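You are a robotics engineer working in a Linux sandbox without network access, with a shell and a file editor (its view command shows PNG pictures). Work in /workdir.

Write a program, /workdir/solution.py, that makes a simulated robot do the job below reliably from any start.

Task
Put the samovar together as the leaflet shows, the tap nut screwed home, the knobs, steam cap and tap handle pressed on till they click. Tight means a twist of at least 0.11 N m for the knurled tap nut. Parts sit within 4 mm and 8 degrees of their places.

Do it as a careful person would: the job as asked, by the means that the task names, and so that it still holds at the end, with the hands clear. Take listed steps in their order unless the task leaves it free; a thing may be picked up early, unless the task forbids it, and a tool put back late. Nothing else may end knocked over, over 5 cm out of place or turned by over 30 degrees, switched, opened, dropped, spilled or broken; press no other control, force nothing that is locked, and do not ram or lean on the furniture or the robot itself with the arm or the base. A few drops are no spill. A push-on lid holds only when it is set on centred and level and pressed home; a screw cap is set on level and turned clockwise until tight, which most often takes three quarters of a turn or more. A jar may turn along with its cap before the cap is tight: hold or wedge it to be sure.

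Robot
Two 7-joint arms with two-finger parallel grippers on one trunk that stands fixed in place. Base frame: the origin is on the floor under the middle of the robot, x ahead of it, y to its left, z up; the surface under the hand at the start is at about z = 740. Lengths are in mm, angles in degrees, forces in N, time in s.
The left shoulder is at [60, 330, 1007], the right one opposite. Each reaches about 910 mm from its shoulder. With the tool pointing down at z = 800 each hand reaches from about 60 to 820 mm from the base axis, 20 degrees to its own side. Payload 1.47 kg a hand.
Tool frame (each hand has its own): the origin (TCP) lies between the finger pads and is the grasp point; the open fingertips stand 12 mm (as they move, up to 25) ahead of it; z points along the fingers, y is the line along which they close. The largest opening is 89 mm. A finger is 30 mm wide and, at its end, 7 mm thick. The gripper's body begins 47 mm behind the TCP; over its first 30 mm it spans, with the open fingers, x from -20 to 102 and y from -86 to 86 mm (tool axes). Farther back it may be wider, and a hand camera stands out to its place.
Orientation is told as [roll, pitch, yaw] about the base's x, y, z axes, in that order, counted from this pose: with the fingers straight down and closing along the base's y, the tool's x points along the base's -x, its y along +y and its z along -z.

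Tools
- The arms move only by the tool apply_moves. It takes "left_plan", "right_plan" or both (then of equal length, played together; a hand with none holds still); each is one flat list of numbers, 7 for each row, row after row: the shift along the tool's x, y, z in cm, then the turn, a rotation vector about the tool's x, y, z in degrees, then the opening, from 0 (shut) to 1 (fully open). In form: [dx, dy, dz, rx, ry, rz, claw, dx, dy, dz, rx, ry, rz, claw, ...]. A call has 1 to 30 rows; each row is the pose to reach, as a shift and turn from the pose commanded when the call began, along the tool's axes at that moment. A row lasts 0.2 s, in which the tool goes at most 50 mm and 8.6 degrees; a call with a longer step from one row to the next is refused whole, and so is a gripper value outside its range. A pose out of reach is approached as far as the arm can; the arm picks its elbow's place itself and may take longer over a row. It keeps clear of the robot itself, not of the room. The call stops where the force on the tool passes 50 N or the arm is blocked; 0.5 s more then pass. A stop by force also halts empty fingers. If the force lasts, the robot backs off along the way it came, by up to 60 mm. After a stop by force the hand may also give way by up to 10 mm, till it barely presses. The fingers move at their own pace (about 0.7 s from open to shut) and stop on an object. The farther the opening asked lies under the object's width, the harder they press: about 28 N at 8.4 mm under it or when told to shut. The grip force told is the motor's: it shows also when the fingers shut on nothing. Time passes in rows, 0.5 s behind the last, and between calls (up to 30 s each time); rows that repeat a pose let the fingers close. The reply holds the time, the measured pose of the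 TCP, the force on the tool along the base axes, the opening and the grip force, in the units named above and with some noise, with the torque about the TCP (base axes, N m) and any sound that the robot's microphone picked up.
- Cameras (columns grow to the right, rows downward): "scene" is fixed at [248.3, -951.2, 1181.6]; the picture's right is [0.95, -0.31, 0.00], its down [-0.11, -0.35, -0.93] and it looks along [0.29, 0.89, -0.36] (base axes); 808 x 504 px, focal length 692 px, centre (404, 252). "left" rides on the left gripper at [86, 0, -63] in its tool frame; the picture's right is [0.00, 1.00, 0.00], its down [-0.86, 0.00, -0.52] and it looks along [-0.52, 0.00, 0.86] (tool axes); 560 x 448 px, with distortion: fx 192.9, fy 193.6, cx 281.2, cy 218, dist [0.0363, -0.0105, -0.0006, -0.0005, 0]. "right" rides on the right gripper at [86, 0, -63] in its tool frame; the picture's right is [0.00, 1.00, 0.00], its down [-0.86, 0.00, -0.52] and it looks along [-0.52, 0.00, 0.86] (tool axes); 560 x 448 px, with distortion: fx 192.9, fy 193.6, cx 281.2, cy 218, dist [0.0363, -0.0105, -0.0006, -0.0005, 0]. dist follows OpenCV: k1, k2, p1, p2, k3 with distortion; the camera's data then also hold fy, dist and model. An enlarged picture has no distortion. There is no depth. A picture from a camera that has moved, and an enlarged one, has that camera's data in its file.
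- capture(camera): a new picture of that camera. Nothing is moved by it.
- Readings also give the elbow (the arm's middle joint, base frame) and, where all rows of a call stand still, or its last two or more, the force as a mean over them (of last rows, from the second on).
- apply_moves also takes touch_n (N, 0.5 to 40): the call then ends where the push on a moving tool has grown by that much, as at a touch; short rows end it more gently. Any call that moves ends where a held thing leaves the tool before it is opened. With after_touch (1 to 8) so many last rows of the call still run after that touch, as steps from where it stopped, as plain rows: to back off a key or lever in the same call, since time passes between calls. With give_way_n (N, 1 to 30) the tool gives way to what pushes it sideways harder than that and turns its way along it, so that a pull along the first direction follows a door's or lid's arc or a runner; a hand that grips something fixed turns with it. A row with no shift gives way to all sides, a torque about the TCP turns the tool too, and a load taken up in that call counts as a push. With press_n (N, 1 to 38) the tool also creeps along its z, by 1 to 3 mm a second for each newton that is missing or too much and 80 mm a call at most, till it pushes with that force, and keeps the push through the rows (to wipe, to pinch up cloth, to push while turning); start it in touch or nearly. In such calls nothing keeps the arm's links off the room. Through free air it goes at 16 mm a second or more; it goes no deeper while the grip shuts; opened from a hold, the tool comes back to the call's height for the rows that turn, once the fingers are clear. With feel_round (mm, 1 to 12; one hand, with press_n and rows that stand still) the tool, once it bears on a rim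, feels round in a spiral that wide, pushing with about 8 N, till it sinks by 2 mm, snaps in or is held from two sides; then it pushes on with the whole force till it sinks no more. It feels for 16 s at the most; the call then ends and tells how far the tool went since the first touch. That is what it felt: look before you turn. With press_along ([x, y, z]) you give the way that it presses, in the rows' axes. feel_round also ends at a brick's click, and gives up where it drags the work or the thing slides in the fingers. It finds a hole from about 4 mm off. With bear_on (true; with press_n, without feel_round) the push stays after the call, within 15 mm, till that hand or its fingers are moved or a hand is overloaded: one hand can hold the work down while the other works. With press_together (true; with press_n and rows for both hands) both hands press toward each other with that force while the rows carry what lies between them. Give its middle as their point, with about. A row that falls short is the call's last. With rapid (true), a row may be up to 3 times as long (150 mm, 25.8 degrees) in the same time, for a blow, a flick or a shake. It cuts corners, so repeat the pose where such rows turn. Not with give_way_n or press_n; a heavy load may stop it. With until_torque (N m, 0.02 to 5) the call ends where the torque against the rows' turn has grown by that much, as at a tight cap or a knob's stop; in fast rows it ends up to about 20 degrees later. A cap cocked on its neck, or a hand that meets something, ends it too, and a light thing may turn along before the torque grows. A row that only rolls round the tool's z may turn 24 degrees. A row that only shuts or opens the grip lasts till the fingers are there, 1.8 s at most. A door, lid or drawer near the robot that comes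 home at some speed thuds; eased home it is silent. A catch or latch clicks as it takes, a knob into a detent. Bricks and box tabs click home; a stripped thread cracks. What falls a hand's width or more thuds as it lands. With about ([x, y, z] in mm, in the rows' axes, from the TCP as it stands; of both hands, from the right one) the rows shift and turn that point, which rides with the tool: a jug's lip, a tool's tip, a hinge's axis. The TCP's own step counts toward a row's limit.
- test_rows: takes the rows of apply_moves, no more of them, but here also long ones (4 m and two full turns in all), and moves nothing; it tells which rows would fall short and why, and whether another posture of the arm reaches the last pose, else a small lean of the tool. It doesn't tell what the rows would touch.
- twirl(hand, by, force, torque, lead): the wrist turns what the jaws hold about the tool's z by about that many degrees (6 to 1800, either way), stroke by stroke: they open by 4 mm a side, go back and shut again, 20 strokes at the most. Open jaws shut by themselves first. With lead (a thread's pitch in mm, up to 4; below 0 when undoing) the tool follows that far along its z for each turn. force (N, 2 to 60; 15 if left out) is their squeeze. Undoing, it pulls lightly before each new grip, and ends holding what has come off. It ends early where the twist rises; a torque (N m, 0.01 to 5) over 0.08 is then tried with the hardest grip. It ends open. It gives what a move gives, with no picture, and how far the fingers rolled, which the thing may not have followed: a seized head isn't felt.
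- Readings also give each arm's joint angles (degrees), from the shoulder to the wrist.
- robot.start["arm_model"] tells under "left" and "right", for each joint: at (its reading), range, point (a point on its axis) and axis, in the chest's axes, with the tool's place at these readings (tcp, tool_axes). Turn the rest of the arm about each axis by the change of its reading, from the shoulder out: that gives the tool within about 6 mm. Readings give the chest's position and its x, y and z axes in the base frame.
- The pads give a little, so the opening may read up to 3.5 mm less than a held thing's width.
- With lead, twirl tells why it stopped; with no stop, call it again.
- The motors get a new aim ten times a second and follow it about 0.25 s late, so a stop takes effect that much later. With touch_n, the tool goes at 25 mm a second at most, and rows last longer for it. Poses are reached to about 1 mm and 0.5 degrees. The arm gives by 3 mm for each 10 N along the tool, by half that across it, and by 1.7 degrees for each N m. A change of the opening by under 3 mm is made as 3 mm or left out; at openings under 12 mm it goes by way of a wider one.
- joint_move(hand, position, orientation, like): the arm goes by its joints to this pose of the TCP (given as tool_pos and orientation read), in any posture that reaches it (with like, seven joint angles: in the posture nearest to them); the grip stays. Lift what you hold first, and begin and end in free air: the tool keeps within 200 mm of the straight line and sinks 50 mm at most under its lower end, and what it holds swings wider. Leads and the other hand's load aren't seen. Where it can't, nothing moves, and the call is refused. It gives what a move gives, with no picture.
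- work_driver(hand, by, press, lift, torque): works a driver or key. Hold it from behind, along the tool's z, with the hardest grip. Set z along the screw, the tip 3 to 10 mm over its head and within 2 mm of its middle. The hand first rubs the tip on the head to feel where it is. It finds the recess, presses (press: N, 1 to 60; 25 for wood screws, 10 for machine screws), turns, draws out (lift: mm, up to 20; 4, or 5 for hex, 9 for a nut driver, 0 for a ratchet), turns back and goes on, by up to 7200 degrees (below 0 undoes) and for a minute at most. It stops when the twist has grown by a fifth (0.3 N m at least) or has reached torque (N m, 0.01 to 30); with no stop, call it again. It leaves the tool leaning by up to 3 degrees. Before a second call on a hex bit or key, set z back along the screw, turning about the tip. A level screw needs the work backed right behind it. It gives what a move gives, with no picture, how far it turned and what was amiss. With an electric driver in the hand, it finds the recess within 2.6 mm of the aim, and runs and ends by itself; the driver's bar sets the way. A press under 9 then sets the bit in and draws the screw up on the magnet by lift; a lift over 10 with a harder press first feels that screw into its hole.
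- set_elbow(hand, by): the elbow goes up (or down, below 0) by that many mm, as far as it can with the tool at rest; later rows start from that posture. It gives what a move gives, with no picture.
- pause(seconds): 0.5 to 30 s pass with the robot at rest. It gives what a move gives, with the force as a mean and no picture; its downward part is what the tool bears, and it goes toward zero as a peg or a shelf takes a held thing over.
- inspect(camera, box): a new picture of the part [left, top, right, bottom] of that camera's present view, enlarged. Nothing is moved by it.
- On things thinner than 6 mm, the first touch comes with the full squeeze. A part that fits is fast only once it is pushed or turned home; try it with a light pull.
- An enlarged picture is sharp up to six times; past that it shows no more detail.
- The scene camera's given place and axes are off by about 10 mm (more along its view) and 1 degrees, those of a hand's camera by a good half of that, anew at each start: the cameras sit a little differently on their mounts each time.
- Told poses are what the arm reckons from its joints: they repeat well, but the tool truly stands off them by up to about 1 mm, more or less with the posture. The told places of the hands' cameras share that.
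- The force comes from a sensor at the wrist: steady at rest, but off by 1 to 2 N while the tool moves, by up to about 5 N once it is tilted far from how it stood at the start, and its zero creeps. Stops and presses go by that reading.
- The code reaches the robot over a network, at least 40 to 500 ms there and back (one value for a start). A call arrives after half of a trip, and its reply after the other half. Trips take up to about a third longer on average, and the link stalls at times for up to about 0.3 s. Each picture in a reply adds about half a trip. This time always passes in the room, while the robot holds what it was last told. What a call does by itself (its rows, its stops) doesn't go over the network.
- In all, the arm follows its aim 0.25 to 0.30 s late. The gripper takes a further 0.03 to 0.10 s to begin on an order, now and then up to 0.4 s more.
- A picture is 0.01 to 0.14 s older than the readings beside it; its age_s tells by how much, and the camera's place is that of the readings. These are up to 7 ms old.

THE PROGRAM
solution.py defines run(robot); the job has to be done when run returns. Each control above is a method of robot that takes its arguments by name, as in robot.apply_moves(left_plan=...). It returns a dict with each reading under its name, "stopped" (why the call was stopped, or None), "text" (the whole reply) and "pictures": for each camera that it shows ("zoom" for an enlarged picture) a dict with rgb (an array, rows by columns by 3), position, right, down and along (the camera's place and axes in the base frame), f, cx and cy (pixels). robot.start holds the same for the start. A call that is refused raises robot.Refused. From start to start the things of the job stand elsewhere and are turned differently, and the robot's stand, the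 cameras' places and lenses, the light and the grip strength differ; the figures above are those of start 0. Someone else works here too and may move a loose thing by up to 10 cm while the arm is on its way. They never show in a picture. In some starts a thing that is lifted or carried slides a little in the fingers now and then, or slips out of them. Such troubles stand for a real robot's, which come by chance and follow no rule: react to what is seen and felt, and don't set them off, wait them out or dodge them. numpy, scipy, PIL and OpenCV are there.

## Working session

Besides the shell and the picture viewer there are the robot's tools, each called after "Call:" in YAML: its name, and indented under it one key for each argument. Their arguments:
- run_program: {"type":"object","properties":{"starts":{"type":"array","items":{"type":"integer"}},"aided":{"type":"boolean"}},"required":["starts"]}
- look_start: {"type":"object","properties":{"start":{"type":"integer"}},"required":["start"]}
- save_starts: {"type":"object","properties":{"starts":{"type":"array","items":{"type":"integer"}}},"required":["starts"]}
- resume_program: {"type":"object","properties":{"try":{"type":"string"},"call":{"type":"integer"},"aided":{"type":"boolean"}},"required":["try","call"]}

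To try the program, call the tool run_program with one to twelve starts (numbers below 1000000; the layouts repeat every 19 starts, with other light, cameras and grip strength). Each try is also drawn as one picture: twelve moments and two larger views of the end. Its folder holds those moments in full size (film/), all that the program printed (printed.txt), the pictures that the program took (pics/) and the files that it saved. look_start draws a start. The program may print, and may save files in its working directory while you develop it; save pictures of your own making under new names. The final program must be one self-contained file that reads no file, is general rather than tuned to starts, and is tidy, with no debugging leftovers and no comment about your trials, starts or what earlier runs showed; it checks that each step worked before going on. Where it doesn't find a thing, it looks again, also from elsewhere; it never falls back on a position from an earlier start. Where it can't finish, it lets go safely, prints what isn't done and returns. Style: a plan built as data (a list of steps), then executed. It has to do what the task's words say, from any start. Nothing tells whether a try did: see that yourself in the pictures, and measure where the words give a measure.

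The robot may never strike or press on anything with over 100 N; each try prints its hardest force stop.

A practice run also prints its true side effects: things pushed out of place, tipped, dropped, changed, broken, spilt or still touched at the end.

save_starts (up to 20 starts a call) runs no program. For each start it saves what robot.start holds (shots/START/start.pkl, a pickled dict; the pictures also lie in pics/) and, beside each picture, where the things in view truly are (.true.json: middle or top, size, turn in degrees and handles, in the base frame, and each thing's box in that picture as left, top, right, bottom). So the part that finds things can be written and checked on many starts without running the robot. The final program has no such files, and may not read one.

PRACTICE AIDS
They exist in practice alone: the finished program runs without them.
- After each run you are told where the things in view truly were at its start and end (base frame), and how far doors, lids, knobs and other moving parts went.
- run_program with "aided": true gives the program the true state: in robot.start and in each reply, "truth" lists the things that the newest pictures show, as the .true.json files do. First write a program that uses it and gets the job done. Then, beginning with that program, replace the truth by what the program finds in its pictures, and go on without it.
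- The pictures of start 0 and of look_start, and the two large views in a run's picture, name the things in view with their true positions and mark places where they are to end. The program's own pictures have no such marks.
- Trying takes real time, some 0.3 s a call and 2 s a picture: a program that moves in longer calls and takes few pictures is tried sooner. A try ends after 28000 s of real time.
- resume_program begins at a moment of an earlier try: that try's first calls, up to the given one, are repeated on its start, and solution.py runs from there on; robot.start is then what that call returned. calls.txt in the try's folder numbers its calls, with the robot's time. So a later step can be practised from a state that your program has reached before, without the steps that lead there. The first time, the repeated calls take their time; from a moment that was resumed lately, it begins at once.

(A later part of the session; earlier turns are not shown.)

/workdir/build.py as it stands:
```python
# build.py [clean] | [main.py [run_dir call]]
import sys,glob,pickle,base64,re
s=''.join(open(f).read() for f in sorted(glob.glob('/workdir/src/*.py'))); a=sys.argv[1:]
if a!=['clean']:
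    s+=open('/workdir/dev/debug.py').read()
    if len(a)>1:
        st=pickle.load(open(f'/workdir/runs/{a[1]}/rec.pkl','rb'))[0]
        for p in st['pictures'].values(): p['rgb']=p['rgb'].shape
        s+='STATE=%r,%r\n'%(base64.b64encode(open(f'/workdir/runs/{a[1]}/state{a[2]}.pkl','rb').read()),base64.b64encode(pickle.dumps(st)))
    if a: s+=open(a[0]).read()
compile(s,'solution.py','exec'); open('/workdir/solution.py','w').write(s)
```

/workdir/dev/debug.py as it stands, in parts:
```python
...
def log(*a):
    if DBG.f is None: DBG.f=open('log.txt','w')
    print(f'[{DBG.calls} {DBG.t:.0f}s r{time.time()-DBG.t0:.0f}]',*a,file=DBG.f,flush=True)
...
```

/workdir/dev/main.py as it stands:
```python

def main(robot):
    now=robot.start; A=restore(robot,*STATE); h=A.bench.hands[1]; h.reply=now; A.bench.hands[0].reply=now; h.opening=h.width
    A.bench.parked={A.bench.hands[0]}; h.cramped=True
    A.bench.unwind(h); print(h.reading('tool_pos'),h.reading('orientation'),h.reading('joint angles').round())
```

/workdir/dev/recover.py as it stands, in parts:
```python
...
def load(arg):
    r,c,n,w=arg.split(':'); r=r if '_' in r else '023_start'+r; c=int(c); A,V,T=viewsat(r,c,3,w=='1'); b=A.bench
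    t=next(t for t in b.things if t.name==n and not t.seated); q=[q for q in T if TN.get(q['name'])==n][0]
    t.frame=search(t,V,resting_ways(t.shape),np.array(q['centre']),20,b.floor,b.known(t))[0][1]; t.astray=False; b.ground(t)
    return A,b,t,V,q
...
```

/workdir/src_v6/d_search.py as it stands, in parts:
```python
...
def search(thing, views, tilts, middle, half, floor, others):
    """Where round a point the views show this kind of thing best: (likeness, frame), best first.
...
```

```bash
cd /workdir; python3 build.py clean; python3 - <<'E'
import ast,re,collections
s=open('solution.py').read(); t=ast.parse(s)
names=collections.Counter(re.findall(r'[A-Za-z_][A-Za-z_0-9]*',s))
for n in ast.walk(t):
    if isinstance(n,(ast.FunctionDef,ast.ClassDef)) and names[n.name]<2: print('unused def',n.name)
    if isinstance(n,ast.Name) and isinstance(n.ctx,ast.Store) and names[n.id]<2: print('unused name',n.id,n.lineno)
    if isinstance(n,ast.Attribute) and isinstance(n.ctx,ast.Store) and names[n.attr]<2: print('unused attr',n.attr,n.lineno)
    if isinstance(n,(ast.Import,ast.ImportFrom)):
        for a in n.names:
            if names[(a.asname or a.name)]<2: print('unused import',a.name)
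for f in ast.walk(t):
    if isinstance(f,ast.FunctionDef):
        loads={n.id for n in ast.walk(f) if isinstance(n,ast.Name) and isinstance(n.ctx,ast.Load)}
        for n in ast.walk(f):
            if isinstance(n,ast.Name) and isinstance(n.ctx,ast.Store) and n.id not in loads and n.id!='_': print('unused local',f.name,n.id)
        for a in f.args.args:
            if a.arg not in loads and a.arg not in('self','_'): print('unused arg',f.name,a.arg)
print([ (i+1,len(l)) for i,l in enumerate(s.splitlines()) if len(l)>120])
print(re.findall(r'.*(?:truth|open\(|pickle|debug|TODO|imwrite).*',s))
E
ls runs/025_start205 | head -30; cat runs/025_start205/printed.txt | head -20
```

```text
unused arg click step
[(786, 123), (1024, 121), (1229, 124), (1321, 123)]
[]
calls.txt
film
film.png
log.txt
o060_1_pick_dripbowl.jpg
o060_1_pick_dripbowl.pk
o063_2_pick_dripbowl.jpg
o063_2_pick_dripbowl.pk
o067_3_see_samovar_body.jpg
o067_3_see_samovar_body.pk
o069_4_follow_slide_dripbowl.jpg
o069_4_follow_slide_dripbowl.pk
o069_5_see_seated_body.jpg
o069_5_see_seated_body.pk
o071_6_follow_slide_dripbowl.jpg
o071_6_follow_slide_dripbowl.pk
o071_7_see_seated_body.jpg
o071_7_see_seated_body.pk
o073_8_follow_slide_dripbowl.jpg
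o073_8_follow_slide_dripbowl.pk
o073_9_see_seated_body.jpg
o073_9_see_seated_body.pk
o077_10_check_dripbowl.jpg
o077_10_check_dripbowl.pk
o081_11_pick_tapcone.jpg
o081_11_pick_tapcone.pk
o084_12_pick_tapcone.jpg
o084_12_pick_tapcone.pk
o088_13_see_samovar_body.jpg
o088_13_see_samovar_body.pk
Trouble: the tap handle slipped out of the fingers
The samovar is put together.
```

```bash
cd /workdir; cat src/h_grasp.py
```

```text
# ---------------------------------------------------------------- choosing a grasp

LARGEST_TURN = 95.0
EASY, AWKWARD = 5.5, 8.0

# Choices, each led by its cost: how far the tool leans; how much wider the fingers open, how much higher they grip.
LEANS = ((0, 0), (2, 10), (3.6, 18), (5, 25), (6.4, 32))
TURNING_LEANS = ((0, 35), (0, 60), (0.5, 33), (0.5, 62), (0.5, 38), (0.5, 57), (1, 45), (1, 20))
SQUEEZES = ((0, 20, 0), (1.2, 10, 0), (2.5, 14, 3), (4.5, 9, 3), (7, 5, 0), (9, 5, 3))


@dataclass
class Transfer:
    """A way to take a thing from a source to a goal.  grasp is the tool's pose in the thing's frame."""
    cost: float
    hand: Hand
    thing: Thing
    grasp: np.ndarray
    width: float
    opening: float
    source: np.ndarray
    goal: np.ndarray


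class Surroundings:
    """What stands round a place, and what it costs a hand to come straight down there."""

    def __init__(self, bench, thing, place, above=-np.inf):
        cloud = bench.cloud(thing)
        self.cloud = cloud[(np.linalg.norm(cloud[:, :2] - place[:2], axis=1) < 380) & (cloud[:, 2] > above)]
        self.floor, self.costs = bench.floor(place), {}

    def cost(self, hand, tool, opening, hover=20.0):
        key = hand, opening, tuple(np.rint(tool[:3].ravel() * 50))
        if key not in self.costs:
            strain = max(hand.strain(tool), hand.strain(shifted(tool, hover * EZ)))
            self.costs[key] = strain if strain == np.inf else strain + self.crowding(hand, tool, opening)
        return self.costs[key]

    def crowding(self, hand, tool, opening):
        wrist = local(tool, hand.wrist(tool))
        boxes = np.vstack([hand_boxes(opening), [[wrist - 50, wrist + 50]]])
        if tool[2, 2] < -0.45 and lowest(tool, boxes) > self.floor - 0.5:
            for margin, penalty in ((12.0, 0), (6.0, 0.7), (3.0, 2), (1.0, 5)):
                if needed_lift(tool, boxes, self.cloud, margin, 0.0) <= 0:
                    return penalty + angle_between(tool[:3, 2], -EZ) / 30 + 12 * abs(tool[2, 1])
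        return np.inf


def lets_shut(tool, opening, width, cloud):
    """Whether none of the points lies where the pads pass as they shut."""
    x, y, z = np.abs(local(tool, cloud) - (tip_ahead(width) - 19) * EZ).T
    return not np.any((x < 16) & (y > width / 2 + 1.5) & (y < opening / 2 + 2) & (z < 19.5))


def standing_grasps(thing, lean):
    """The ways to take an upright thing with the tool leaning so much: cost, grasp and width."""
    hold = HOLDS[thing.name]
    for pitch, azimuth in product(sorted({-lean, lean}), range(0, 360, 180 if hold.symmetry == 180 else ROUND)):
        rotation = turn(EZ, azimuth) @ turn(EY, pitch) @ FINGERS_DOWN
        rim = np.sign(pitch) * min(8.0, lean / 3) * (hold.high - hold.low < 13)
        tips = (hold.low + (14 - abs(rim)) * np.sin(np.radians(lean))) * EZ + rim * rotation[:, 0]
        yield 0.0, pose(tips - tip_ahead(hold.width) * rotation[:, 2], rotation), hold.width


def lying_grasps(thing, lean, goal, drop):
    """The ways to take a lying thing, as deep between the pads as floor and rails allow, here and at the goal.

    The goal is `drop` above the floor.  If it is high up, it is a seat, and the less exact ways cost more.
    """
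    hold, (across, deep) = HOLDS[thing.name], (grid(14, 0.5) + [0, 14, 0]).T[:2]
    ways = list(hold.lying or [(0, (hold.low + hold.high) / 2, 0, hold.width, 0)])
    if hold.symmetry == ROUND and thing.shape.height < FULL_OPENING - 10:
        ways += [(3, thing.shape.height / 2, beside, thing.shape.height, 90) for beside in (-2, 2, -11, 11)]
    ways = [way for way in ways if lean <= 18 or not way[0]]
    for (cost, along, beside, width, yaw), pitch, flip in product(ways, sorted({-lean, lean}), (0, 180)):
        level = thing.frame[:3, :3].T @ turn(EZ, heading(thing.frame[:3, 2]))
        rotation = level @ turn(EZ, yaw + flip) @ turn(EY, pitch) @ FINGERS_DOWN
        tips = along * EZ + np.c_[across, deep] @ rotation.T[[0, 2]]
        depth = np.minimum(np.minimum(15 - np.abs(across), deep), 7) - (np.abs(across) + deep) / 100
        depth[across * np.sign(beside) < abs(beside)] = 0
        for up, room in ((thing.frame[2, :3], -RAIL_Z * (thing.name == "grip")), (goal[2, :3], drop * (drop < 60))):
            depth[tips @ up - 15.5 * abs(up @ rotation[:, 0]) < (thing.shape.cloud @ up).min() + 0.6 - room] = 0
        grasp = pose(tips[depth.argmax()] - tip_ahead(width) * rotation[:, 2], rotation)
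        if depth.max() > 1.5 and lets_shut(grasp, FULL_OPENING, width + 1, thing.shape.cloud):
            yield cost * (1.0 if drop < 60 else 2.2) + 3 * max(0.0, 2.5 - depth.max()), grasp, width


def best_put(there, hand, grasp, width, goals, wrist, hover):
    """The cheapest of the goals for a hand with that grasp, and its cost."""
    costs = [there.cost(hand, goal @ grasp, min(width + 10, FULL_OPENING), hover) for goal in goals]
    costs = [cost if cost == np.inf else cost + abs(hand.wrist_angle(goal @ grasp) - wrist) / 150
             for cost, goal in zip(costs, goals)]
    return min(costs), goals[int(np.argmin(costs))]


def round_goal(bench, thing, goal):
    return Surroundings(bench, thing, thing.at(goal).centre, thing.at(goal).cloud[:, 2].min() + 4)


def plan_transfer(bench, thing, goals, hover=20.0, limit=np.inf):
    """The cheapest way to take the thing from where it is to one of the goals; None if all cost over the limit."""
    if HOLDS[thing.name].symmetry == ROUND and thing.lean > 20:
        thing.frame = thing.frame @ pose(rotation=turn(EZ, heading(thing.frame[2, :3]) - 90))
    goals = goals()
    if not goals:
        return None
    here, there = Surroundings(bench, thing, thing.centre), round_goal(bench, thing, goals[0])
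    upright, best = thing.lean < 45, None
    turning = not upright and abs(thing.at(goals[0]).lean - thing.lean) > 30
    leans = TURNING_LEANS if turning else LEANS
    drop = max(0.0, thing.at(goals[0]).cloud[:, 2].min() - there.floor)
    grasps = {lean: list(standing_grasps(thing, lean) if upright else lying_grasps(thing, lean, goals[0], drop))
              for _, lean in leans}
    for (squeeze, spare, higher), (slant, lean), hand in product(SQUEEZES, leans, bench.hands):
        for rank, grasp, width in () if turning and higher else grasps[lean]:
            rank += squeeze + slant + 0.5 * (hand in bench.parked)
            if rank < limit:
                grasp, opening = shifted(grasp, higher * thing.frame[2, :3]), min(width + spare, FULL_OPENING)
                cost = rank + here.cost(hand, thing.frame @ grasp, opening)
                if cost < limit and lets_shut(thing.frame @ grasp, opening, width, here.cloud):
                    wrist = hand.wrist_angle(thing.frame @ grasp)
                    put, goal = best_put(there, hand, grasp, width, goals, wrist, hover)
                    cost += put + abs(wrist - hand.wrist_angle(hand.tool)) / 300
                    if cost < limit:
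                        best, limit = Transfer(cost, hand, thing, grasp, width, opening, thing.frame, goal), cost
    return best


def lies_wrong(thing, seat):
    return abs(thing.lean - thing.at(seat).lean) > 45


def plan_advance(bench, thing, seat, hover, spots=4, limit=np.inf):
    """The transfer to the seat or, for a thing that lies, the one that stands it up on the tray; or None."""
    if not lies_wrong(thing, seat):
        return plan_transfer(bench, thing, lambda: seatings(thing, seat), hover, limit)
    best, frame, drop = None, thing.frame, np.clip(26 - thing.shape.height, 0, 10) * EZ
    tips_any_way = thing.lean > 165 and HOLDS[thing.name].symmetry == ROUND
    sources = restings(thing, bench.under(thing), thing.lean - 178)[::3] if tips_any_way else [frame]
    for spot, source in product([bench.under(thing), *bench.free_spots(thing, thing.centre)[:spots]], sources):
        thing.frame = source
        best = plan_transfer(bench, thing, lambda: bench.with_room(thing, restings(thing, spot + drop, LARGEST_TURN)),
                             limit=best.cost if best else limit) or best
    thing.frame = frame
    return best


def plan_detour(bench, thing, seat, hover, direct):
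    """A move to a free spot from which the thing is got on more easily; else the direct transfer."""
    best, worst_leg = direct, direct.cost - 2.5 if direct else np.inf
    alike = HOLDS[thing.name].symmetry == ROUND and not 20 < thing.lean < 170
    for spot in bench.free_spots(thing, (2 * thing.centre + seat[:3, 3]) / 3)[:14]:
        for turns in [slice(None)] if alike else [slice(k, k + 1) for k in range(0, 360 // ROUND, 2)]:
            first = worst_leg > EASY and plan_transfer(
                bench, thing, lambda: bench.with_room(thing, restings(thing, spot)[turns]), limit=worst_leg)
            if first:
                frame, thing.frame = thing.frame, first.goal
                second = plan_advance(bench, thing, seat, hover, spots=0, limit=worst_leg)
                thing.frame = frame
                if second:
                    best, worst_leg = first, max(first.cost, second.cost) - 0.5
    return best


def plan_aside(bench, thing, spots):
    """A move that puts the thing level on the first of the spots that it can be taken to, or None."""
    raised = 45 * (thing.lean < 45)
    for spot in spots:
        transfer = plan_transfer(bench, thing, lambda: bench.with_room(thing, restings(thing, spot, raised)))
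        if transfer:
            return transfer
    return None


def plan_clearing(bench, thing):
    """A move that takes a close neighbour away from the thing, or None."""
    def gap(other):
        return np.linalg.norm((other.cloud - thing.centre)[:, :2], axis=1).min() - other.shape.height / 2

    for other in sorted(bench.known(thing, bench.fittings), key=gap):
        spots = bench.free_spots(other, other.centre) if gap(other) < 80 and not other.seated else ()
        transfer = plan_aside(bench, other, [spot for spot in spots if np.linalg.norm(spot - thing.centre) > 180])
        if transfer:
            return transfer
    return None


def like(thing, frame):
    """The frame; for a round thing, spun about its axis to be as like the thing's own as can be."""
    if HOLDS[thing.name].symmetry != ROUND:
        return frame
    return pose(frame[:3, 3], swing(thing.frame[:3, 2], frame[:3, 2]) @ thing.frame[:3, :3])


def seatings(thing, seat):
    """All poses in which the thing fills that seat."""
    flips = [pose()] + [thing.shape.end_for_end] * (thing.name == "grip")
    return [seat @ flip @ pose(rotation=turn(EZ, angle))
            for flip in flips for angle in range(0, 360, HOLDS[thing.name].symmetry)]


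def restings(thing, spot, raised=0.0):
    """Poses of the thing on a spot, turned all round, with its axis raised by up to that many degrees."""
    axis = unit(np.cross(thing.frame[:3, 2], EZ)) if thing.lean < 179 else thing.frame[:3, 0]
    tipped = thing.at(turned(thing.frame, thing.centre, turn(axis, min(raised, thing.lean))))
    frame = shifted(tipped.frame, spot - np.r_[tipped.centre[:2], tipped.cloud[:, 2].min()])
    return [turned(frame, spot, turn(EZ, yaw)) for yaw in range(0, 360, ROUND)]


def plan_work(bench, thing, height, opening, sweep=0):
    """A hand, and its pose with the fingertips at that height on a seated part, free to turn clockwise."""
    tips = carry(thing.frame, height * EZ)
    there, best = Surroundings(bench, thing, tips, tips[2]), (np.inf, None, None)
    for (rank, lean), hand, side in product(LEANS, bench.hands, (-1, 1)):
        for azimuth in range(0, 360, 10) if rank < best[0] else ():
            slant = turn(EY, side * lean) @ FINGERS_DOWN
            grasp = pose(6 * np.sin(np.radians(lean)) * EZ - tip_ahead(opening) * slant[:, 2], slant)
            tools = [pose(tips, bench.body.frame[:3, :3] @ turn(EZ, azimuth - angle)) @ grasp
                     for angle in range(0, sweep + 1, 10)]
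            cost = (rank + np.mean([there.cost(hand, tool, opening) for tool in tools]) + 2 * (hand in bench.parked)
                    + abs(hand.wrist_angle(tools[0]) - hand.wrist_angle(hand.tool)) / (300 + 10 * sweep))
            if cost < best[0]:
                best = cost, hand, tools[0]
    if best[1] is None:
        raise Trouble(f"no hand can work on the {thing.name}")
    return best[1:]
```

```bash
cd /workdir; grep -n -iE "stop" runs/025_start205/log.txt | grep -v -iE "touch|torque" | cut -c1-260 | head; echo; grep -n -iE "tighten" runs/025_start20[0-3]/log.txt | cut -c1-230 | tail -12
```

```text
220:[213 463s r1193]     r 2  [431.2, -224.9, 788.7] [0.4, -32.9, -54.9] F [0.7, -0.4, -0.6] Tz -0.02 w 2.9 2.7 j7 -43.3 stopped in row 2 (right hand): the held thing left the tool; the commanded pose is now the measured one
321:[315 622s r1422]     r 4  [348.3, 4.2, 908.1] [0.8, 0.9, -89.9] F [-0.4, -1.5, 2.0] Tz -0.01 w 0.0 23.2 j7 -40.9 heard: snap|stops so far: 1, the hardest at 50 N|stopped in row 3 (right hand): the force on the tool passed its limit at 50 N (the readings ar
322:[316 624s r1424]     r 4  [348.3, 3.8, 957.4] [0.9, 0.9, -89.9] F [0.5, -0.6, -0.4] Tz -0.02 w 0.0 23.1 j7 -41.0 stops so far: 1, the hardest at 50 N
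325:[317 658s r1538]     r 19  [330.3, -485.3, 1076.6] [0.0, 0.0, -169.1] F [0.5, -0.5, -0.1] Tz -0.02 w 88.8 0.2 j7 -22.4 stops so far: 1, the hardest at 50 N
326:[318 664s r1544]     l 28  [233.4, -206.8, 807.5] [0.2, -10.0, -120.1] F [0.3, 0.0, -0.2] Tz 0.0 w 27.9 0.0 j7 87.7 stops so far: 1, the hardest at 50 N
330:[322 669s r1549]     l 1  [232.8, -208.9, 771.6] [0.2, -10.0, -120.6] F [0.4, -0.2, -0.1] Tz 0.01 w 17.9 27.8 j7 85.6 stops so far: 1, the hardest at 50 N
332:[324 670s r1551]     l 2  [232.6, -208.6, 786.3] [0.2, -10.0, -120.6] F [0.2, 0.0, -0.6] Tz 0.0 w 17.9 27.6 j7 86.3 stops so far: 1, the hardest at 50 N
333:[325 671s r1553]     l 1  [232.4, -208.4, 816.5] [0.3, -10.0, -120.7] F [0.3, -0.1, -0.4] Tz 0.0 w 17.9 27.7 j7 87.9 stops so far: 1, the hardest at 50 N
334:[326 675s r1558]     l 16  [299.6, 90.6, 938.7] [0.0, -10.3, -120.4] F [0.1, 0.0, -0.5] Tz 0.0 w 17.9 28.0 j7 61.9 stops so far: 1, the hardest at 50 N
338:[330 685s r1573]     l 1  [299.2, 92.0, 771.3] [0.5, -9.8, -121.0] F [0.4, 0.0, -0.5] Tz 0.0 w 28.3 0.1 j7 50.1 stops so far: 1, the hardest at 50 N
```

View /workdir/runs/025_start205/film.png

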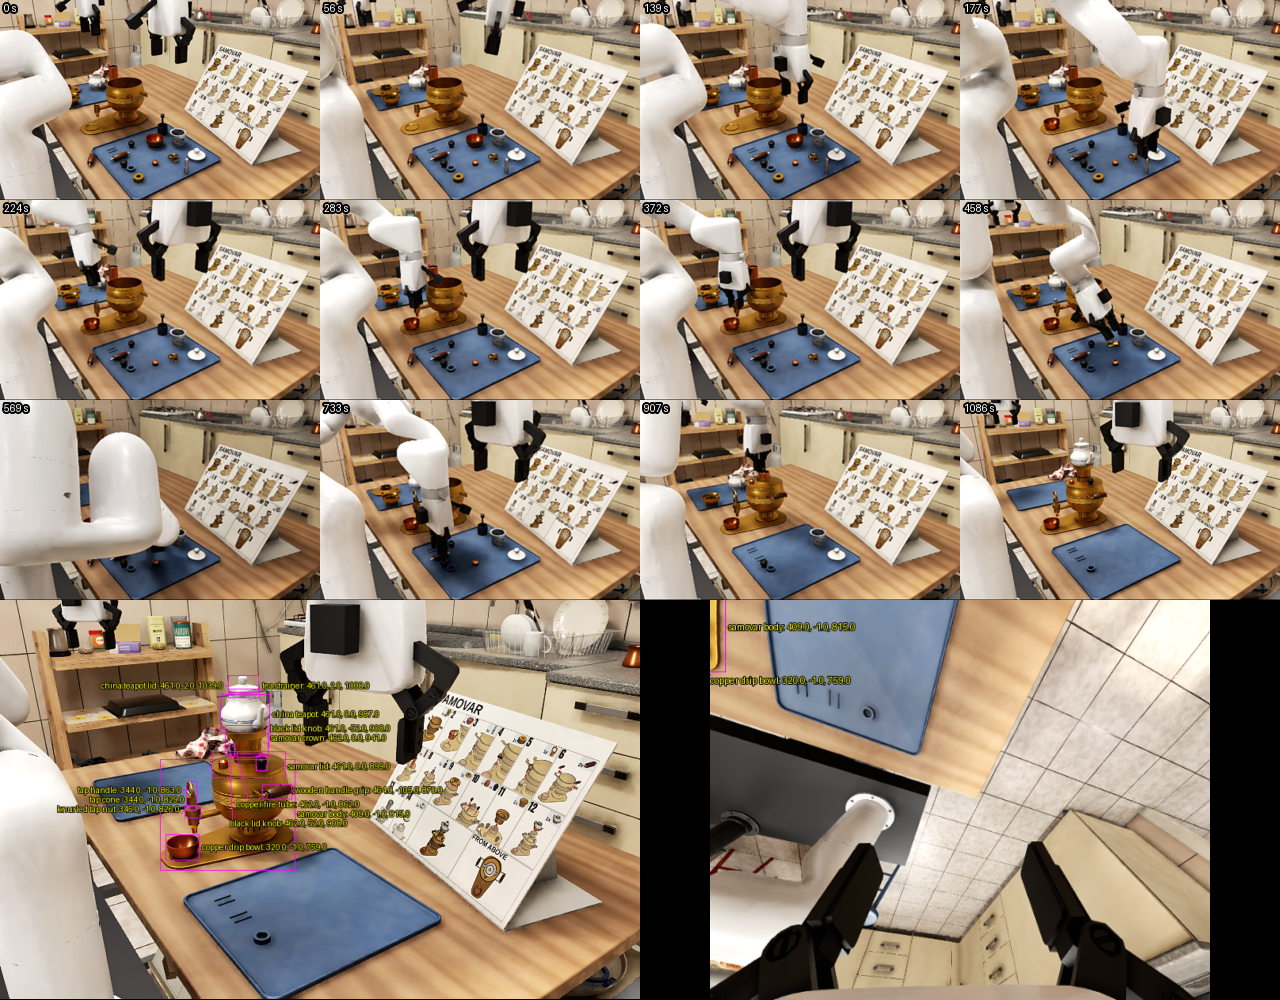

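```bash
cd /workdir; python3 - <<'E'
import re,glob
for d in sorted(glob.glob('runs/025_*')):
    L=open(d+'/log.txt').read().splitlines()
    tz=[]
    for l in L:
        m=re.search(r'Tz (\S+) w (\S+)',l)
        if m and 24<float(m[2])<28 and abs(float(m[1]))>0.1: tz.append(float(m[1]))
    print(d[-3:], 'Tz',tz[-4:], 'snaps',sum('snap' in l for l in L), 'thuds',sum('thud' in l for l in L),'crack',sum('crack' in l for l in L), open(d+'/printed.txt').read().strip().splitlines()[-1])
E
ls runs/025_start201 | grep -v -E '^o[0-9]|^state'; ls runs/025_start201/film
```

```text
200 Tz [0.14, 0.17, 0.19, 0.2] snaps 4 thuds 0 crack 0 The samovar is put together.
201 Tz [-0.12, 0.15, 0.17, 0.18] snaps 4 thuds 0 crack 0 The samovar is put together.
202 Tz [-0.11, 0.15, 0.17, 0.17] snaps 4 thuds 0 crack 0 The samovar is put together.
203 Tz [0.14, 0.15, 0.18, 0.19] snaps 4 thuds 0 crack 0 The samovar is put together.
204 Tz [0.15, 0.16, 0.2, 0.21] snaps 4 thuds 0 crack 0 The samovar is put together.
205 Tz [0.14, 0.16, 0.18, 0.21] snaps 4 thuds 0 crack 0 The samovar is put together.
206 Tz [-0.12, 0.14, 0.18, 0.2] snaps 4 thuds 0 crack 0 The samovar is put together.
207 Tz [0.15, 0.13, 0.19, 0.24] snaps 4 thuds 0 crack 0 The samovar is put together.
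208 Tz [0.14, 0.17, 0.19, 0.19] snaps 4 thuds 0 crack 0 The samovar is put together.
209 Tz [0.13, 0.15, 0.18, 0.21] snaps 4 thuds 0 crack 0 The samovar is put together.
210 Tz [0.14, 0.16, 0.19, 0.2] snaps 4 thuds 0 crack 0 The samovar is put together.
211 Tz [0.17, 0.2, 0.2] snaps 4 thuds 0 crack 0 The samovar is put together.
calls.txt
film
film.png
log.txt
pics
printed.txt
rec.pkl
solution.py
00_0s.png
01_51s.png
02_107s.png
03_165s.png
04_213s.png
05_269s.png
06_342s.png
07_427s.png
08_535s.png
09_659s.png
10_814s.png
11_963s.png
```

```bash
cd /workdir; cat dev/debug.py | head -120; ls dev; cat dev/body.py
```

```text
# ======== development wrapper (not part of the final program)
import pickle, time, sys, base64, traceback
np.set_printoptions(suppress=True, precision=2, linewidth=200)
class DBG: rec=[]; calls=0; t0=time.time(); f=None; n=0; truth=None; A=None; t=0
def log(*a):
    if DBG.f is None: DBG.f=open('log.txt','w')
    print(f'[{DBG.calls} {DBG.t:.0f}s r{time.time()-DBG.t0:.0f}]',*a,file=DBG.f,flush=True)
TN={'copper drip bowl':'drip bowl','tap cone':'tap cone','wooden handle grip':'grip','copper fire tube':'fire tube','charcoal basket':'basket','samovar lid':'lid','samovar crown':'crown','china teapot':'teapot','tea strainer':'strainer','china teapot lid':'teapot lid','knurled tap nut':'tap nut','tap handle':'tap handle','black lid knob':'knob','samovar body':'body'}
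class Spy:
    def __init__(s,r): s.r=r; s.start=r.start; s.Refused=r.Refused
    def __getattr__(s,n):
        def f(**k):
            r=getattr(s.r,n)(**k); DBG.calls+=1; DBG.t=r.get('t',DBG.t)
            if r.get('truth'): DBG.truth=r['truth']
            DBG.rec.append((DBG.calls,n,k,{a:b for a,b in r.items() if a!='pictures'}))
            if n not in('inspect','capture'):
                h='left' if 'left_plan' in k or k.get('hand')=='left' else 'right'
                ex=[l for l in r['text'].split('\n') if not l.startswith(('left_','right_','chest','t:')) and 'joints allow' not in l]
                o={a:(b if np.isscalar(b) else '.') for a,b in k.items() if not a.endswith('_plan')}
                if h+'_tool_pos' in r: log('   ',h[0],len(k.get(h+'_plan',[]))//7,o or '',r[h+'_tool_pos'],r[h+'_orientation'],'F',r[h+'_contact_force'],'Tz',r[h+'_wrist_torque'][2],'w',r[h+'_gripper_width'],r[h+'_grip_force'],'j7',r[h+'_joint angles'][6],'|'.join(ex))
                else: log('   ',n,'|'.join(ex))
            return r
        return f
def draw(view,things,gamma=.7):
    im=(255*(view.rgb/255.)**gamma).astype('u1')
    for t in things[0]:
        P,n,o=view.edges_of(t,things[1])
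        for q,oo in zip(view.pixels(P),o): cv2.circle(im,(int(q[0]*16),int(q[1]*16)),14,(0,255,0) if oo else (255,0,255),-1,cv2.LINE_AA,4)
    return im
def terr(t):
    c=t.centre if t.name!='body' else carry(t.frame,[0,-54,75])
    L=[(c-q['centre'],q['tilt'],q['yaw']) for q in DBG.truth or [] if TN.get(q['name'])==t.name]
    return min(L,key=lambda e:np.linalg.norm(e[0]),default='')
_settle=settle
def settle(thing,views,spread,others=(),**k):
    b=thing.frame; s=_settle(thing,views,spread,others,**k); who=sys._getframe(1).f_code.co_name
    if who!='search':
        DBG.n+=1; name=f'o{DBG.calls:03d}_{DBG.n}_{who}_{thing.name.replace(" ","")}'
        log('  see',who,thing.name,round(s,2),'moved',difference(thing.frame,b),'at',thing.frame[:3,3],'lean %.1f'%thing.lean,'err',terr(thing))
        cv2.imwrite(name+'.jpg',draw(views[-1],([thing],others))[...,::-1])
        v=views[-1]; pickle.dump(dict(png=cv2.imencode('.jpg',v.rgb,[1,97,cv2.IMWRITE_JPEG_SAMPLING_FACTOR,cv2.IMWRITE_JPEG_SAMPLING_FACTOR_444])[1],f=v.f,middle=v.middle,told=v.told,mount=vars(v.mount),opening=v.opening,name=thing.name,before=b,after=thing.frame,spread=spread,k=k,others=[(o.name,o.frame) for o in others],truth=DBG.truth),open(name+'.pk','wb'))
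    return s
_search=search
def search(thing,*a):
    r=_search(thing,*a); log('  search',thing.name,np.array([x[0] for x in r[:4]]),*((r[0][1][:3,3],'lean %.0f'%thing.at(r[0][1]).lean,terr(thing.at(r[0][1]))) if r else ())); return r
_pt=plan_transfer
def plan_transfer(bench,thing,*a,**k):
    return _pt(bench,thing,*a,**k)
def snapshot(tag):
    b=DBG.A.bench
    S=dict(things=[(t.frame,t.seated,t.astray) for t in b.things+[b.fittings]],bench={k:v for k,v in vars(b).items() if k not in('things','hands','body','parked','fittings')},parked=[h.side for h in b.parked],calls=DBG.calls,
       hands=[dict(mount=vars(h.mount),opening=h.opening,reply={k:v for k,v in h.reply.items() if k not in('pictures','truth')}) for h in b.hands])
    pickle.dump(S,open(f'state{DBG.calls}.pkl','wb')); log('== state',tag)
def restore(robot,path,start):
    S=pickle.loads(base64.b64decode(path)); st=pickle.loads(base64.b64decode(start))
    for p in st['pictures'].values(): p['rgb']=np.zeros(p['rgb'],'u1')
    robot.start=st; A=DBG.A=Assembly(robot); b=A.bench; DBG.calls=S['calls']
    for t,s in zip(b.things+[b.fittings],S['things']): t.frame,t.seated,t.astray=s
    vars(b).update(S['bench']); b.parked={h for h in b.hands if h.side in S['parked']}
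    for h,d in zip(b.hands,S['hands']):
        vars(h.mount).update(d['mount']); h.opening=d['opening']; h.reply=d['reply']
    return A
def _wrap(name):
    g=getattr(Assembly,name)
    def f(self,*a,**k):
        DBG.A=self
        if name=='do': snapshot(a[0].part); log('mounts',*[difference(h.mount.error,pose()) for h in self.bench.hands]) if a[0] is PLAN[0] else 0
        if name=='pick': w=a[0]; log('  plan',w.thing.name,w.hand.side,'cost %.1f tilt %.0f>%.0f open %.0f'%(w.cost,*[angle_between((f@w.grasp)[:3,2],-EZ)*np.sign((f@w.grasp)[2,0]) for f in (w.thing.frame,w.goal)],w.opening),'to',w.goal[:3,3])
        if name=='follow_slide': h0=a[0].hold
        try: r=g(self,*a,**k)
        except self.troubles as e:
            if name in('place','click','screw','put_by','prepare','straighten'): log('!! trouble in',name,e)
            raise
        except Exception:
            if name in('do','prepare'): log(traceback.format_exc()); print(traceback.format_exc()[-700:])
            raise
        if name=='set_in': log('  set',a[0].part,'proud %.2f'%self.proud(a[0],a[1].held))
        if name=='follow_slide' and h0 is not a[0].hold: c=pose(a[0].held.shape.centre); log('!  slid',a[0].held.name,difference(a[0].hold@c,h0@c))
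        return r
    setattr(Assembly,name,f)
for _n in ('do','pick','set_in','place','click','screw','put_by','prepare','follow_slide','straighten'): _wrap(_n)
_run=run
def run(robot):
    start=robot.start
    try: main(Spy(robot))
    except Exception: log(traceback.format_exc()); print(traceback.format_exc()[-900:])
    if DBG.A: snapshot('end')
    pickle.dump((start,DBG.rec),open('rec.pkl','wb'))
def main(robot): _run(robot)
body.py
debug.py
drops.py
droptest.py
droptest2.py
dv.py
ed.py
elbow.py
f.sh
fallen.py
frames.pkl
g.sh
h.sh
held.py
lifts.py
main.py
meas.py
moved.py
plan2.py
plantest.py
prof0.py
recover.py
replay.py
sb.py
seat.py
slidetest.py
slips.py
span.py
state.pkl
svtest.py
xlib.py
import pickle,sys,numpy as np
for d in sys.argv[1:]:
    rec=pickle.load(open(f'/workdir/runs/{d}/rec.pkl','rb'))[1]; last=None; o=[]
    for c,n,k,r in rec:
        for q in r.get('truth') or []:
            if q['name']=='samovar body':
                p=np.r_[q['centre'][:2],q['yaw']]
                if last is not None and np.abs((p-last[1]+180)%360-180).max()>2.5: o.append(f'{last[0]}-{c} {(p-last[1]).astype(int).tolist()}')
                last=c,p
    print(d[-3:],'; '.join(o[:8]))
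```

```bash
cd /workdir; cat > dev/stackoff.py <<'E'
import pickle,sys,glob,numpy as np
N=['copper fire tube','charcoal basket','samovar lid','samovar crown','china teapot','tea strainer','china teapot lid']
for d in sorted(sum([glob.glob(f'/workdir/runs/{p}_*') for p in sys.argv[1:]],[])):
    try: rec=pickle.load(open(d+'/rec.pkl','rb'))[1]
    except Exception: continue
    T={}
    for c,n,k,r in rec:
        for q in r.get('truth') or []: T[q['name']]=q
    if 'china teapot lid' not in T or T['china teapot lid']['centre'][2]<1030: continue
    b=T['samovar body']; y=np.radians(b['yaw']); tube=np.array(T[N[0]]['centre'][:2])
    ax=min([np.array(b['centre'][:2])+53.4*s*np.array([-np.sin(y),np.cos(y)]) for s in(-1,1)],key=lambda a:np.linalg.norm(a-tube))
    print(d[-12:],b['centre'][:2],b['yaw'],' '.join('%4.1f,%4.1f|'%tuple(np.array(T[n]['centre'][:2])-ax) for n in N),'%.1f'%np.linalg.norm(np.array(T[N[-1]]['centre'][:2])-ax),[T[n]['tilt'] for n in N])
E
python3 dev/stackoff.py 017 018 020 | cut -c4-200
```

```text
7_start50 [601.0, -76.0] -86.0  0.7,-0.7|  1.7,-0.7|  0.7,-0.7|  1.7,-0.7|  1.7, 0.3|  2.7,-0.7|  2.7,-0.7| 2.8 [0, 0, 0, 0, 0, 0, 0]
7_start57 [563.0, 38.0] 178.0 -0.1, 0.4| -0.1, 0.4| -0.1, 0.4| -0.1, 0.4| -0.1, 0.4|  0.9,-0.6|  1.9,-0.6| 2.0 [0, 0, 0, 0, 0, 0, 0]
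7_start58 [380.0, -30.0] -98.0  0.1, 0.4|  1.1, 0.4|  0.1, 0.4|  0.1, 1.4|  0.1, 1.4|  1.1, 2.4|  1.1, 3.4| 3.6 [0, 0, 0, 0, 0, 0, 0]
7_start59 [437.0, 94.0] -97.0 -0.0,-0.5| -0.0,-1.5| -1.0,-0.5| -1.0,-0.5| -0.0,-0.5| -0.0, 1.5| -0.0, 2.5| 2.5 [0, 0, 0, 0, 0, 0, 0]
7_start60 [509.0, 27.0] -95.0  0.8,-0.3|  0.8,-0.3|  0.8,-1.3|  0.8,-0.3|  0.8,-1.3|  0.8,-2.3|  0.8,-2.3| 2.5 [0, 0, 0, 0, 0, 0, 0]
7_start65 [527.0, 1.0] 96.0  0.1,-0.4|  1.1, 0.6|  0.1, 0.6|  1.1,-0.4|  2.1, 0.6|  2.1, 0.6|  2.1, 1.6| 2.6 [0, 0, 0, 0, 0, 0, 0]
7_start66 [514.0, 71.0] -160.0 -0.3, 0.2| -0.3, 0.2| -0.3,-0.8|  0.7,-0.8|  0.7, 0.2| -0.3, 1.2| -1.3, 0.2| 1.3 [0, 0, 0, 0, 0, 0, 0]
7_start67 [572.0, 53.0] -90.0 -0.4, 0.0| -1.4, 0.0| -0.4, 1.0| -0.4, 1.0| -1.4, 0.0| -0.4, 2.0|  0.6, 2.0| 2.1 [0, 0, 0, 0, 0, 0, 0]
7_start70 [464.0, 74.0] 82.0 -0.1, 0.6|  0.9, 0.6| -0.1,-0.4|  0.9,-0.4|  1.9, 0.6|  1.9, 0.6|  2.9, 0.6| 2.9 [0, 0, 0, 0, 0, 0, 0]
7_start71 [665.0, 65.0] -91.0  0.6,-0.1|  1.6,-1.1|  0.6,-1.1|  0.6,-1.1|  1.6,-2.1|  1.6,-3.1|  2.6,-3.1| 4.0 [0, 0, 0, 0, 0, 0, 0]
7_start74 [515.0, 28.0] -3.0  0.2,-0.3| -0.8,-0.3|  0.2,-0.3|  0.2, 0.7|  1.2, 0.7|  1.2, 0.7|  1.2, 0.7| 1.4 [0, 0, 0, 0, 0, 0, 0]
8_start57 [563.0, 38.0] 178.0  0.9,-0.6|  0.9,-0.6| -0.1,-1.6|  0.9,-1.6|  0.9,-0.6|  1.9,-2.6|  1.9,-2.6| 3.2 [0, 0, 0, 0, 0, 0, 0]
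8_start61 [396.0, -99.0] -90.0 -0.4, 0.0| -0.4, 0.0| -0.4, 1.0| -0.4, 1.0| -0.4, 0.0| -1.4, 1.0| -0.4, 1.0| 1.1 [0, 0, 0, 0, 0, 0, 0]
8_start62 [409.0, 104.0] -94.0  0.7,-1.3|  0.7,-1.3| -0.3,-2.3|  0.7,-2.3|  1.7,-2.3|  0.7,-1.3|  0.7,-1.3| 1.5 [0, 0, 0, 0, 0, 0, 0]
8_start63 [397.0, -53.0] -82.0  0.1, 0.6|  0.1,-0.4|  0.1, 1.6|  0.1,-0.4|  0.1,-1.4|  0.1,-1.4| -0.9,-0.4| 1.0 [0, 0, 0, 0, 0, 0, 0]
8_start64 [475.0, -24.0] -102.0 -0.2,-0.9| -0.2,-0.9| -0.2, 0.1| -0.2, 0.1| -0.2,-0.9| -0.2, 1.1| -0.2, 2.1| 2.1 [0, 0, 0, 0, 0, 0, 0]
8_start66 [446.0, 80.0] -168.0  1.9, 0.2|  1.9,-0.8|  1.9,-0.8|  1.9, 0.2|  2.9, 0.2|  3.9, 0.2|  2.9, 0.2| 2.9 [0, 0, 0, 0, 0, 0, 0]
8_start67 [571.0, 55.0] -91.0 -0.4, 0.9|  0.6,-0.1| -1.4,-0.1| -0.4,-0.1| -0.4,-1.1|  0.6, 0.9|  0.6, 1.9| 2.0 [0, 0, 0, 0, 0, 0, 0]
8_start68 [609.0, -19.0] 174.0  0.6,-0.9| -0.4,-0.9| -0.4,-0.9| -0.4,-0.9| -1.4, 0.1| -0.4,-1.9| -0.4,-1.9| 1.9 [0, 0, 0, 0, 0, 0, 0]
8_start69 [460.0, 60.0] -100.0 -0.6, 0.3|  0.4,-0.7|  0.4,-0.7| -0.6, 0.3|  0.4,-1.7| -0.6, 0.3| -0.6, 0.3| 0.6 [0, 0, 0, 0, 0, 0, 0]
8_start71 [665.0, 65.0] -91.0 -0.4,-0.1| -0.4,-1.1| -0.4, 0.9| -0.4,-0.1| -1.4,-1.1| -1.4,-1.1| -0.4,-2.1| 2.1 [0, 0, 0, 0, 0, 0, 0]
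_start101 [398.0, -53.0] -82.0  0.1, 1.6|  0.1, 0.6|  1.1, 0.6|  1.1, 1.6|  1.1, 1.6|  3.1, 2.6|  3.1, 2.6| 4.0 [0, 0, 0, 0, 0, 0, 0]
_start105 [572.0, 53.0] -90.0  0.6, 0.0|  0.6, 1.0|  0.6,-1.0|  1.6, 0.0|  2.6,-2.0|  1.6,-2.0|  1.6,-2.0| 2.6 [0, 0, 0, 0, 0, 0, 0]
_start106 [610.0, -19.0] 174.0 -0.4, 0.1| -0.4,-0.9| -0.4, 1.1| -0.4, 0.1| -0.4, 0.1| -0.4, 0.1| -0.4, 0.1| 0.4 [0, 0, 0, 0, 0, 0, 0]
_start108 [463.0, 75.0] 82.0 -0.1,-0.4| -0.1,-0.4|  0.9, 0.6| -0.1, 0.6| -0.1, 0.6| -0.1, 1.6| -0.1, 1.6| 1.6 [0, 0, 0, 0, 0, 0, 0]
_start109 [665.0, 64.0] -91.0  0.6,-0.1|  0.6,-0.1|  0.6,-0.1|  0.6,-0.1|  1.6,-0.1|  2.6,-1.1|  2.6,-1.1| 2.8 [0, 0, 0, 0, 0, 0, 0]
_start111 [458.0, 80.0] 96.0 -0.9,-0.4| -1.9,-0.4|  0.1,-0.4| -0.9,-0.4|  0.1, 0.6|  1.1,-0.4|  2.1,-0.4| 2.1 [0, 0, 0, 0, 0, 0, 0]
_start113 [416.0, -29.0] -89.0 -0.4,-0.9| -0.4,-0.9|  0.6,-0.9|  0.6,-0.9|  1.6,-1.9|  2.6,-0.9|  2.6,-0.9| 2.8 [0, 0, 0, 0, 0, 0, 0]
0_start96 [380.0, -29.0] -98.0  0.1, 0.4| -0.9, 0.4| -0.9, 1.4|  1.1,-0.6|  2.1,-0.6|  1.1, 0.4|  1.1, 0.4| 1.2 [0, 0, 0, 0, 0, 0, 0]
0_start99 [396.0, -97.0] -91.0 -0.4,-0.1| -1.4,-0.1| -1.4, 0.9| -1.4,-0.1| -1.4,-1.1| -1.4,-1.1| -2.4,-0.1| 2.4 [0, 0, 0, 0, 0, 0, 0]
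```

```bash
cd /workdir; cat > dev/bias.py <<'E'
import pickle,sys,glob,re,numpy as np
from scipy.spatial.transform import Rotation as R
TN={'fire tube':'copper fire tube','crown':'samovar crown','teapot':'china teapot','strainer':'tea strainer','teapot lid':'china teapot lid'}
P={'crown':'fire tube','teapot':'crown','strainer':'teapot','teapot lid':'strainer'}
out={k:[] for k in P}
for d in sorted(sum([glob.glob(f'/workdir/runs/{p}_*') for p in sys.argv[1:]],[])):
    try: rec=pickle.load(open(d+'/rec.pkl','rb'))[1]
    except Exception: continue
    sets={m[2]:int(m[1]) for m in re.finditer(r'\[(\d+) .*\] +set (.*) proud',open(d+'/log.txt').read())}
    if 'teapot lid' not in sets: continue
    T={}
    for c,n,k,r in rec:
        for q in r.get('truth') or []: T[q['name']]=np.array(q['centre'])
    if T[TN['teapot lid']][2]<1030: continue
    for p,b in P.items():
        c,n,k,r=rec[sets[p]-1]; h='left' if 'left_plan' in k else 'right'
        M=R.from_euler('xyz',r[h+'_orientation'],degrees=True).as_matrix()@np.diag([-1,1,-1])
        y=M[:2,1]/np.linalg.norm(M[:2,1]); x=M[:2,0]/np.linalg.norm(M[:2,0])
        e=(T[TN[p]]-T[TN[b]])[:2]; out[p].append((e@x,e@y,h=='left',np.degrees(np.arcsin(M[2,0]))))
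np.set_printoptions(precision=2,suppress=True,linewidth=200)
for p,v in out.items():
    v=np.array(v); print(p,len(v),'mean',v[:,:2].mean(0),'sd',v[:,:2].std(0),'left',v[:,2].mean().round(2),'tilts',sorted(v[:,3].round().astype(int).tolist()))
E
python3 dev/bias.py 016 017 018 020
```

```text
crown 38 mean [0.02 0.22] sd [0.69 0.59] left 0.45 tilts [-1, -1, -1, 0, 0, 0, 0, 0, 0, 0, 0, 0, 0, 0, 0, 0, 0, 0, 0, 0, 0, 0, 0, 0, 0, 0, 0, 0, 0, 0, 0, 1, 1, 1, 10, 10, 10, 10]
teapot 38 mean [-0.14  0.12] sd [0.82 0.77] left 1.0 tilts [-1, -1, 0, 0, 0, 0, 0, 0, 0, 0, 0, 0, 0, 0, 0, 0, 0, 0, 0, 0, 0, 0, 0, 0, 0, 0, 0, 0, 0, 0, 1, 9, 10, 10, 18, 18, 18, 18]
strainer 38 mean [0.34 0.08] sd [1.02 0.96] left 0.08 tilts [-1, -1, 0, 0, 0, 0, 0, 0, 0, 0, 0, 0, 0, 0, 0, 0, 0, 0, 0, 0, 0, 0, 0, 0, 0, 0, 0, 0, 0, 0, 1, 10, 18, 18, 18, 25, 25, 30]
teapot lid 38 mean [0.3  0.12] sd [0.54 0.57] left 0.08 tilts [-2, -2, -1, 0, 0, 0, 0, 0, 0, 0, 0, 0, 0, 0, 0, 0, 0, 0, 0, 0, 0, 0, 0, 0, 0, 0, 0, 0, 0, 0, 0, 10, 18, 18, 18, 26, 26, 26]
```

```bash
cd /workdir; cat > dev/margins.py <<'E'
import pickle,sys,glob,numpy as np
rows=[]
for d in sorted(sum([glob.glob(f'/workdir/runs/{p}_*') for p in sys.argv[1:]],[])):
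    try: rec=pickle.load(open(d+'/rec.pkl','rb'))[1]
    except Exception: continue
    T={}
    for c,n,k,r in rec:
        Q=r.get('truth') or []; b=[q for q in Q if q['name']=='samovar body']
        if not b: continue
        b=b[0]; y=np.radians(b['yaw']); M=np.array([[np.cos(y),-np.sin(y)],[np.sin(y),np.cos(y)]])
        for q in Q:
            p=(np.array(q['centre'][:2])-b['centre'][:2])@M-[0,53.4]
            T[q['name']+('+-'[int(p[0]<0)] if 'grip' in q['name'] else '')]=(p,q['yaw']-b['yaw'],q['centre'][2])
    if T.get('china teapot lid',(0,0,0))[2]<1030: continue
    w=lambda a,m=360:(a+m/2)%m-m/2
    rows.append([np.linalg.norm(T['copper drip bowl'][0]-[0,-143]),np.linalg.norm(T['wooden handle grip+'][0]-[104.5,0]),np.linalg.norm(T['wooden handle grip-'][0]+[104.5,0]),w(T['tap handle'][1],180),w(T['samovar lid'][1]),w(T['china teapot'][1])])
np.set_printoptions(precision=1,suppress=True,linewidth=200)
for n,v in zip('bowl grip+ grip- handleyaw lidyaw potyaw'.split(),np.array(rows).T): print(n,'mean %.1f'%v.mean(),np.sort(np.abs(v))[-8:])
E
python3 dev/margins.py 016 017 018 020
```

```text
bowl mean 1.0 [1.4 1.4 1.5 1.5 1.6 1.6 1.6 1.8]
grip+ mean 1.5 [2.5 2.5 2.7 2.7 2.8 3.  3.7 4. ]
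grip- mean 1.6 [2.5 2.7 2.8 2.8 2.9 3.5 3.7 3.8]
handleyaw mean 0.0 [1. 1. 1. 2. 2. 3. 4. 4.]
lidyaw mean 0.3 [2. 2. 2. 3. 3. 4. 4. 7.]
potyaw mean -0.0 [1. 1. 2. 2. 2. 3. 3. 5.]
```

```bash
cd /workdir; sed -e "s/^    rows.append/    print(d[-12:],T['wooden handle grip+'][0].round(1),T['wooden handle grip-'][0].round(1),T['copper fire tube'][0].round(1),T['tap cone'][0].round(1)) if max(abs(T['wooden handle grip'+s][0][1]) for s in '+-')>2.2 else 0\n    rows.append/" dev/margins.py > /tmp/m2.py; python3 /tmp/m2.py 016 017 018 020 024 | head -20
```

```text
/016_start43 [103.4   3.8] [-105.3    2.6] [-1.6 -0.3] [   0.6 -117.6]
/016_start44 [103.4  -0.3] [-104.2    2.6] [-0.5  0.2] [   0. -118.]
/016_start54 [104.   -2.7] [-104.2    0.7] [ 0.5 -0.1] [  -0.9 -117.8]
/017_start50 [104.2   2.5] [-104.6   -1. ] [0.8 0.7] [   0.5 -117.6]
/017_start57 [104.3  -2.7] [-103.9   -1. ] [ 0.1 -0.4] [   0.2 -117.4]
/017_start59 [104.3  -0.3] [-103.7    3.4] [0.5 0.1] [  -0.  -118.9]
/017_start60 [104.6   1.9] [-104.4    3.7] [0.3 0.8] [  -0.4 -117.7]
/017_start67 [103.    2.6] [-104.     0.6] [ 0.  -0.4] [   1.  -118.4]
/018_start62 [105.5   1.1] [-103.2    2.5] [1.2 0.8] [   0.5 -118.5]
/018_start63 [104.7   1.6] [-103.1    3.5] [-0.5  0.2] [   0. -118.]
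/018_start64 [103.7   2.4] [-103.8    2.2] [ 0.9 -0. ] [   0.6 -118.7]
/018_start66 [103.6   1.2] [-104.7   -2.5] [-1.9  0.2] [   0.6 -117.9]
/018_start67 [103.    3.4] [-104.9   -0.2] [-0.9 -0.4] [ 1.000e-01 -1.184e+02]
/018_start69 [104.4  -0.5] [-103.3    2.5] [-0.2 -0.6] [   0.3 -118.3]
020_start101 [103.8   2.7] [-104.4    1.7] [-1.5  0.3] [   0. -118.]Traceback (most recent call last):
  File "/tmp/m2.py", line 16, in <module>
    print(d[-12:],T['wooden handle grip+'][0].round(1),T['wooden handle grip-'][0].round(1),T['copper fire tube'][0].round(1),T['tap cone'][0].round(1)) if max(abs(T['wooden handle grip'+s][0][1]) for s in '+-')>2.2 else 0
                                                                                                                                                            ~~~^^^^^^^^^^^^^^^^^^^^^^^^^^^^^^^^^^^^^^^^^^^^^^^^^^^^
  File "/tmp/m2.py", line 16, in <genexpr>
    print(d[-12:],T['wooden handle grip+'][0].round(1),T['wooden handle grip-'][0].round(1),T['copper fire tube'][0].round(1),T['tap cone'][0].round(1)) if max(abs(T['wooden handle grip'+s][0][1]) for s in '+-')>2.2 else 0
                                                                                                                                                                    ~^^^^^^^^^^^^^^^^^^^^^^^^
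KeyError: 'wooden handle grip-'
```

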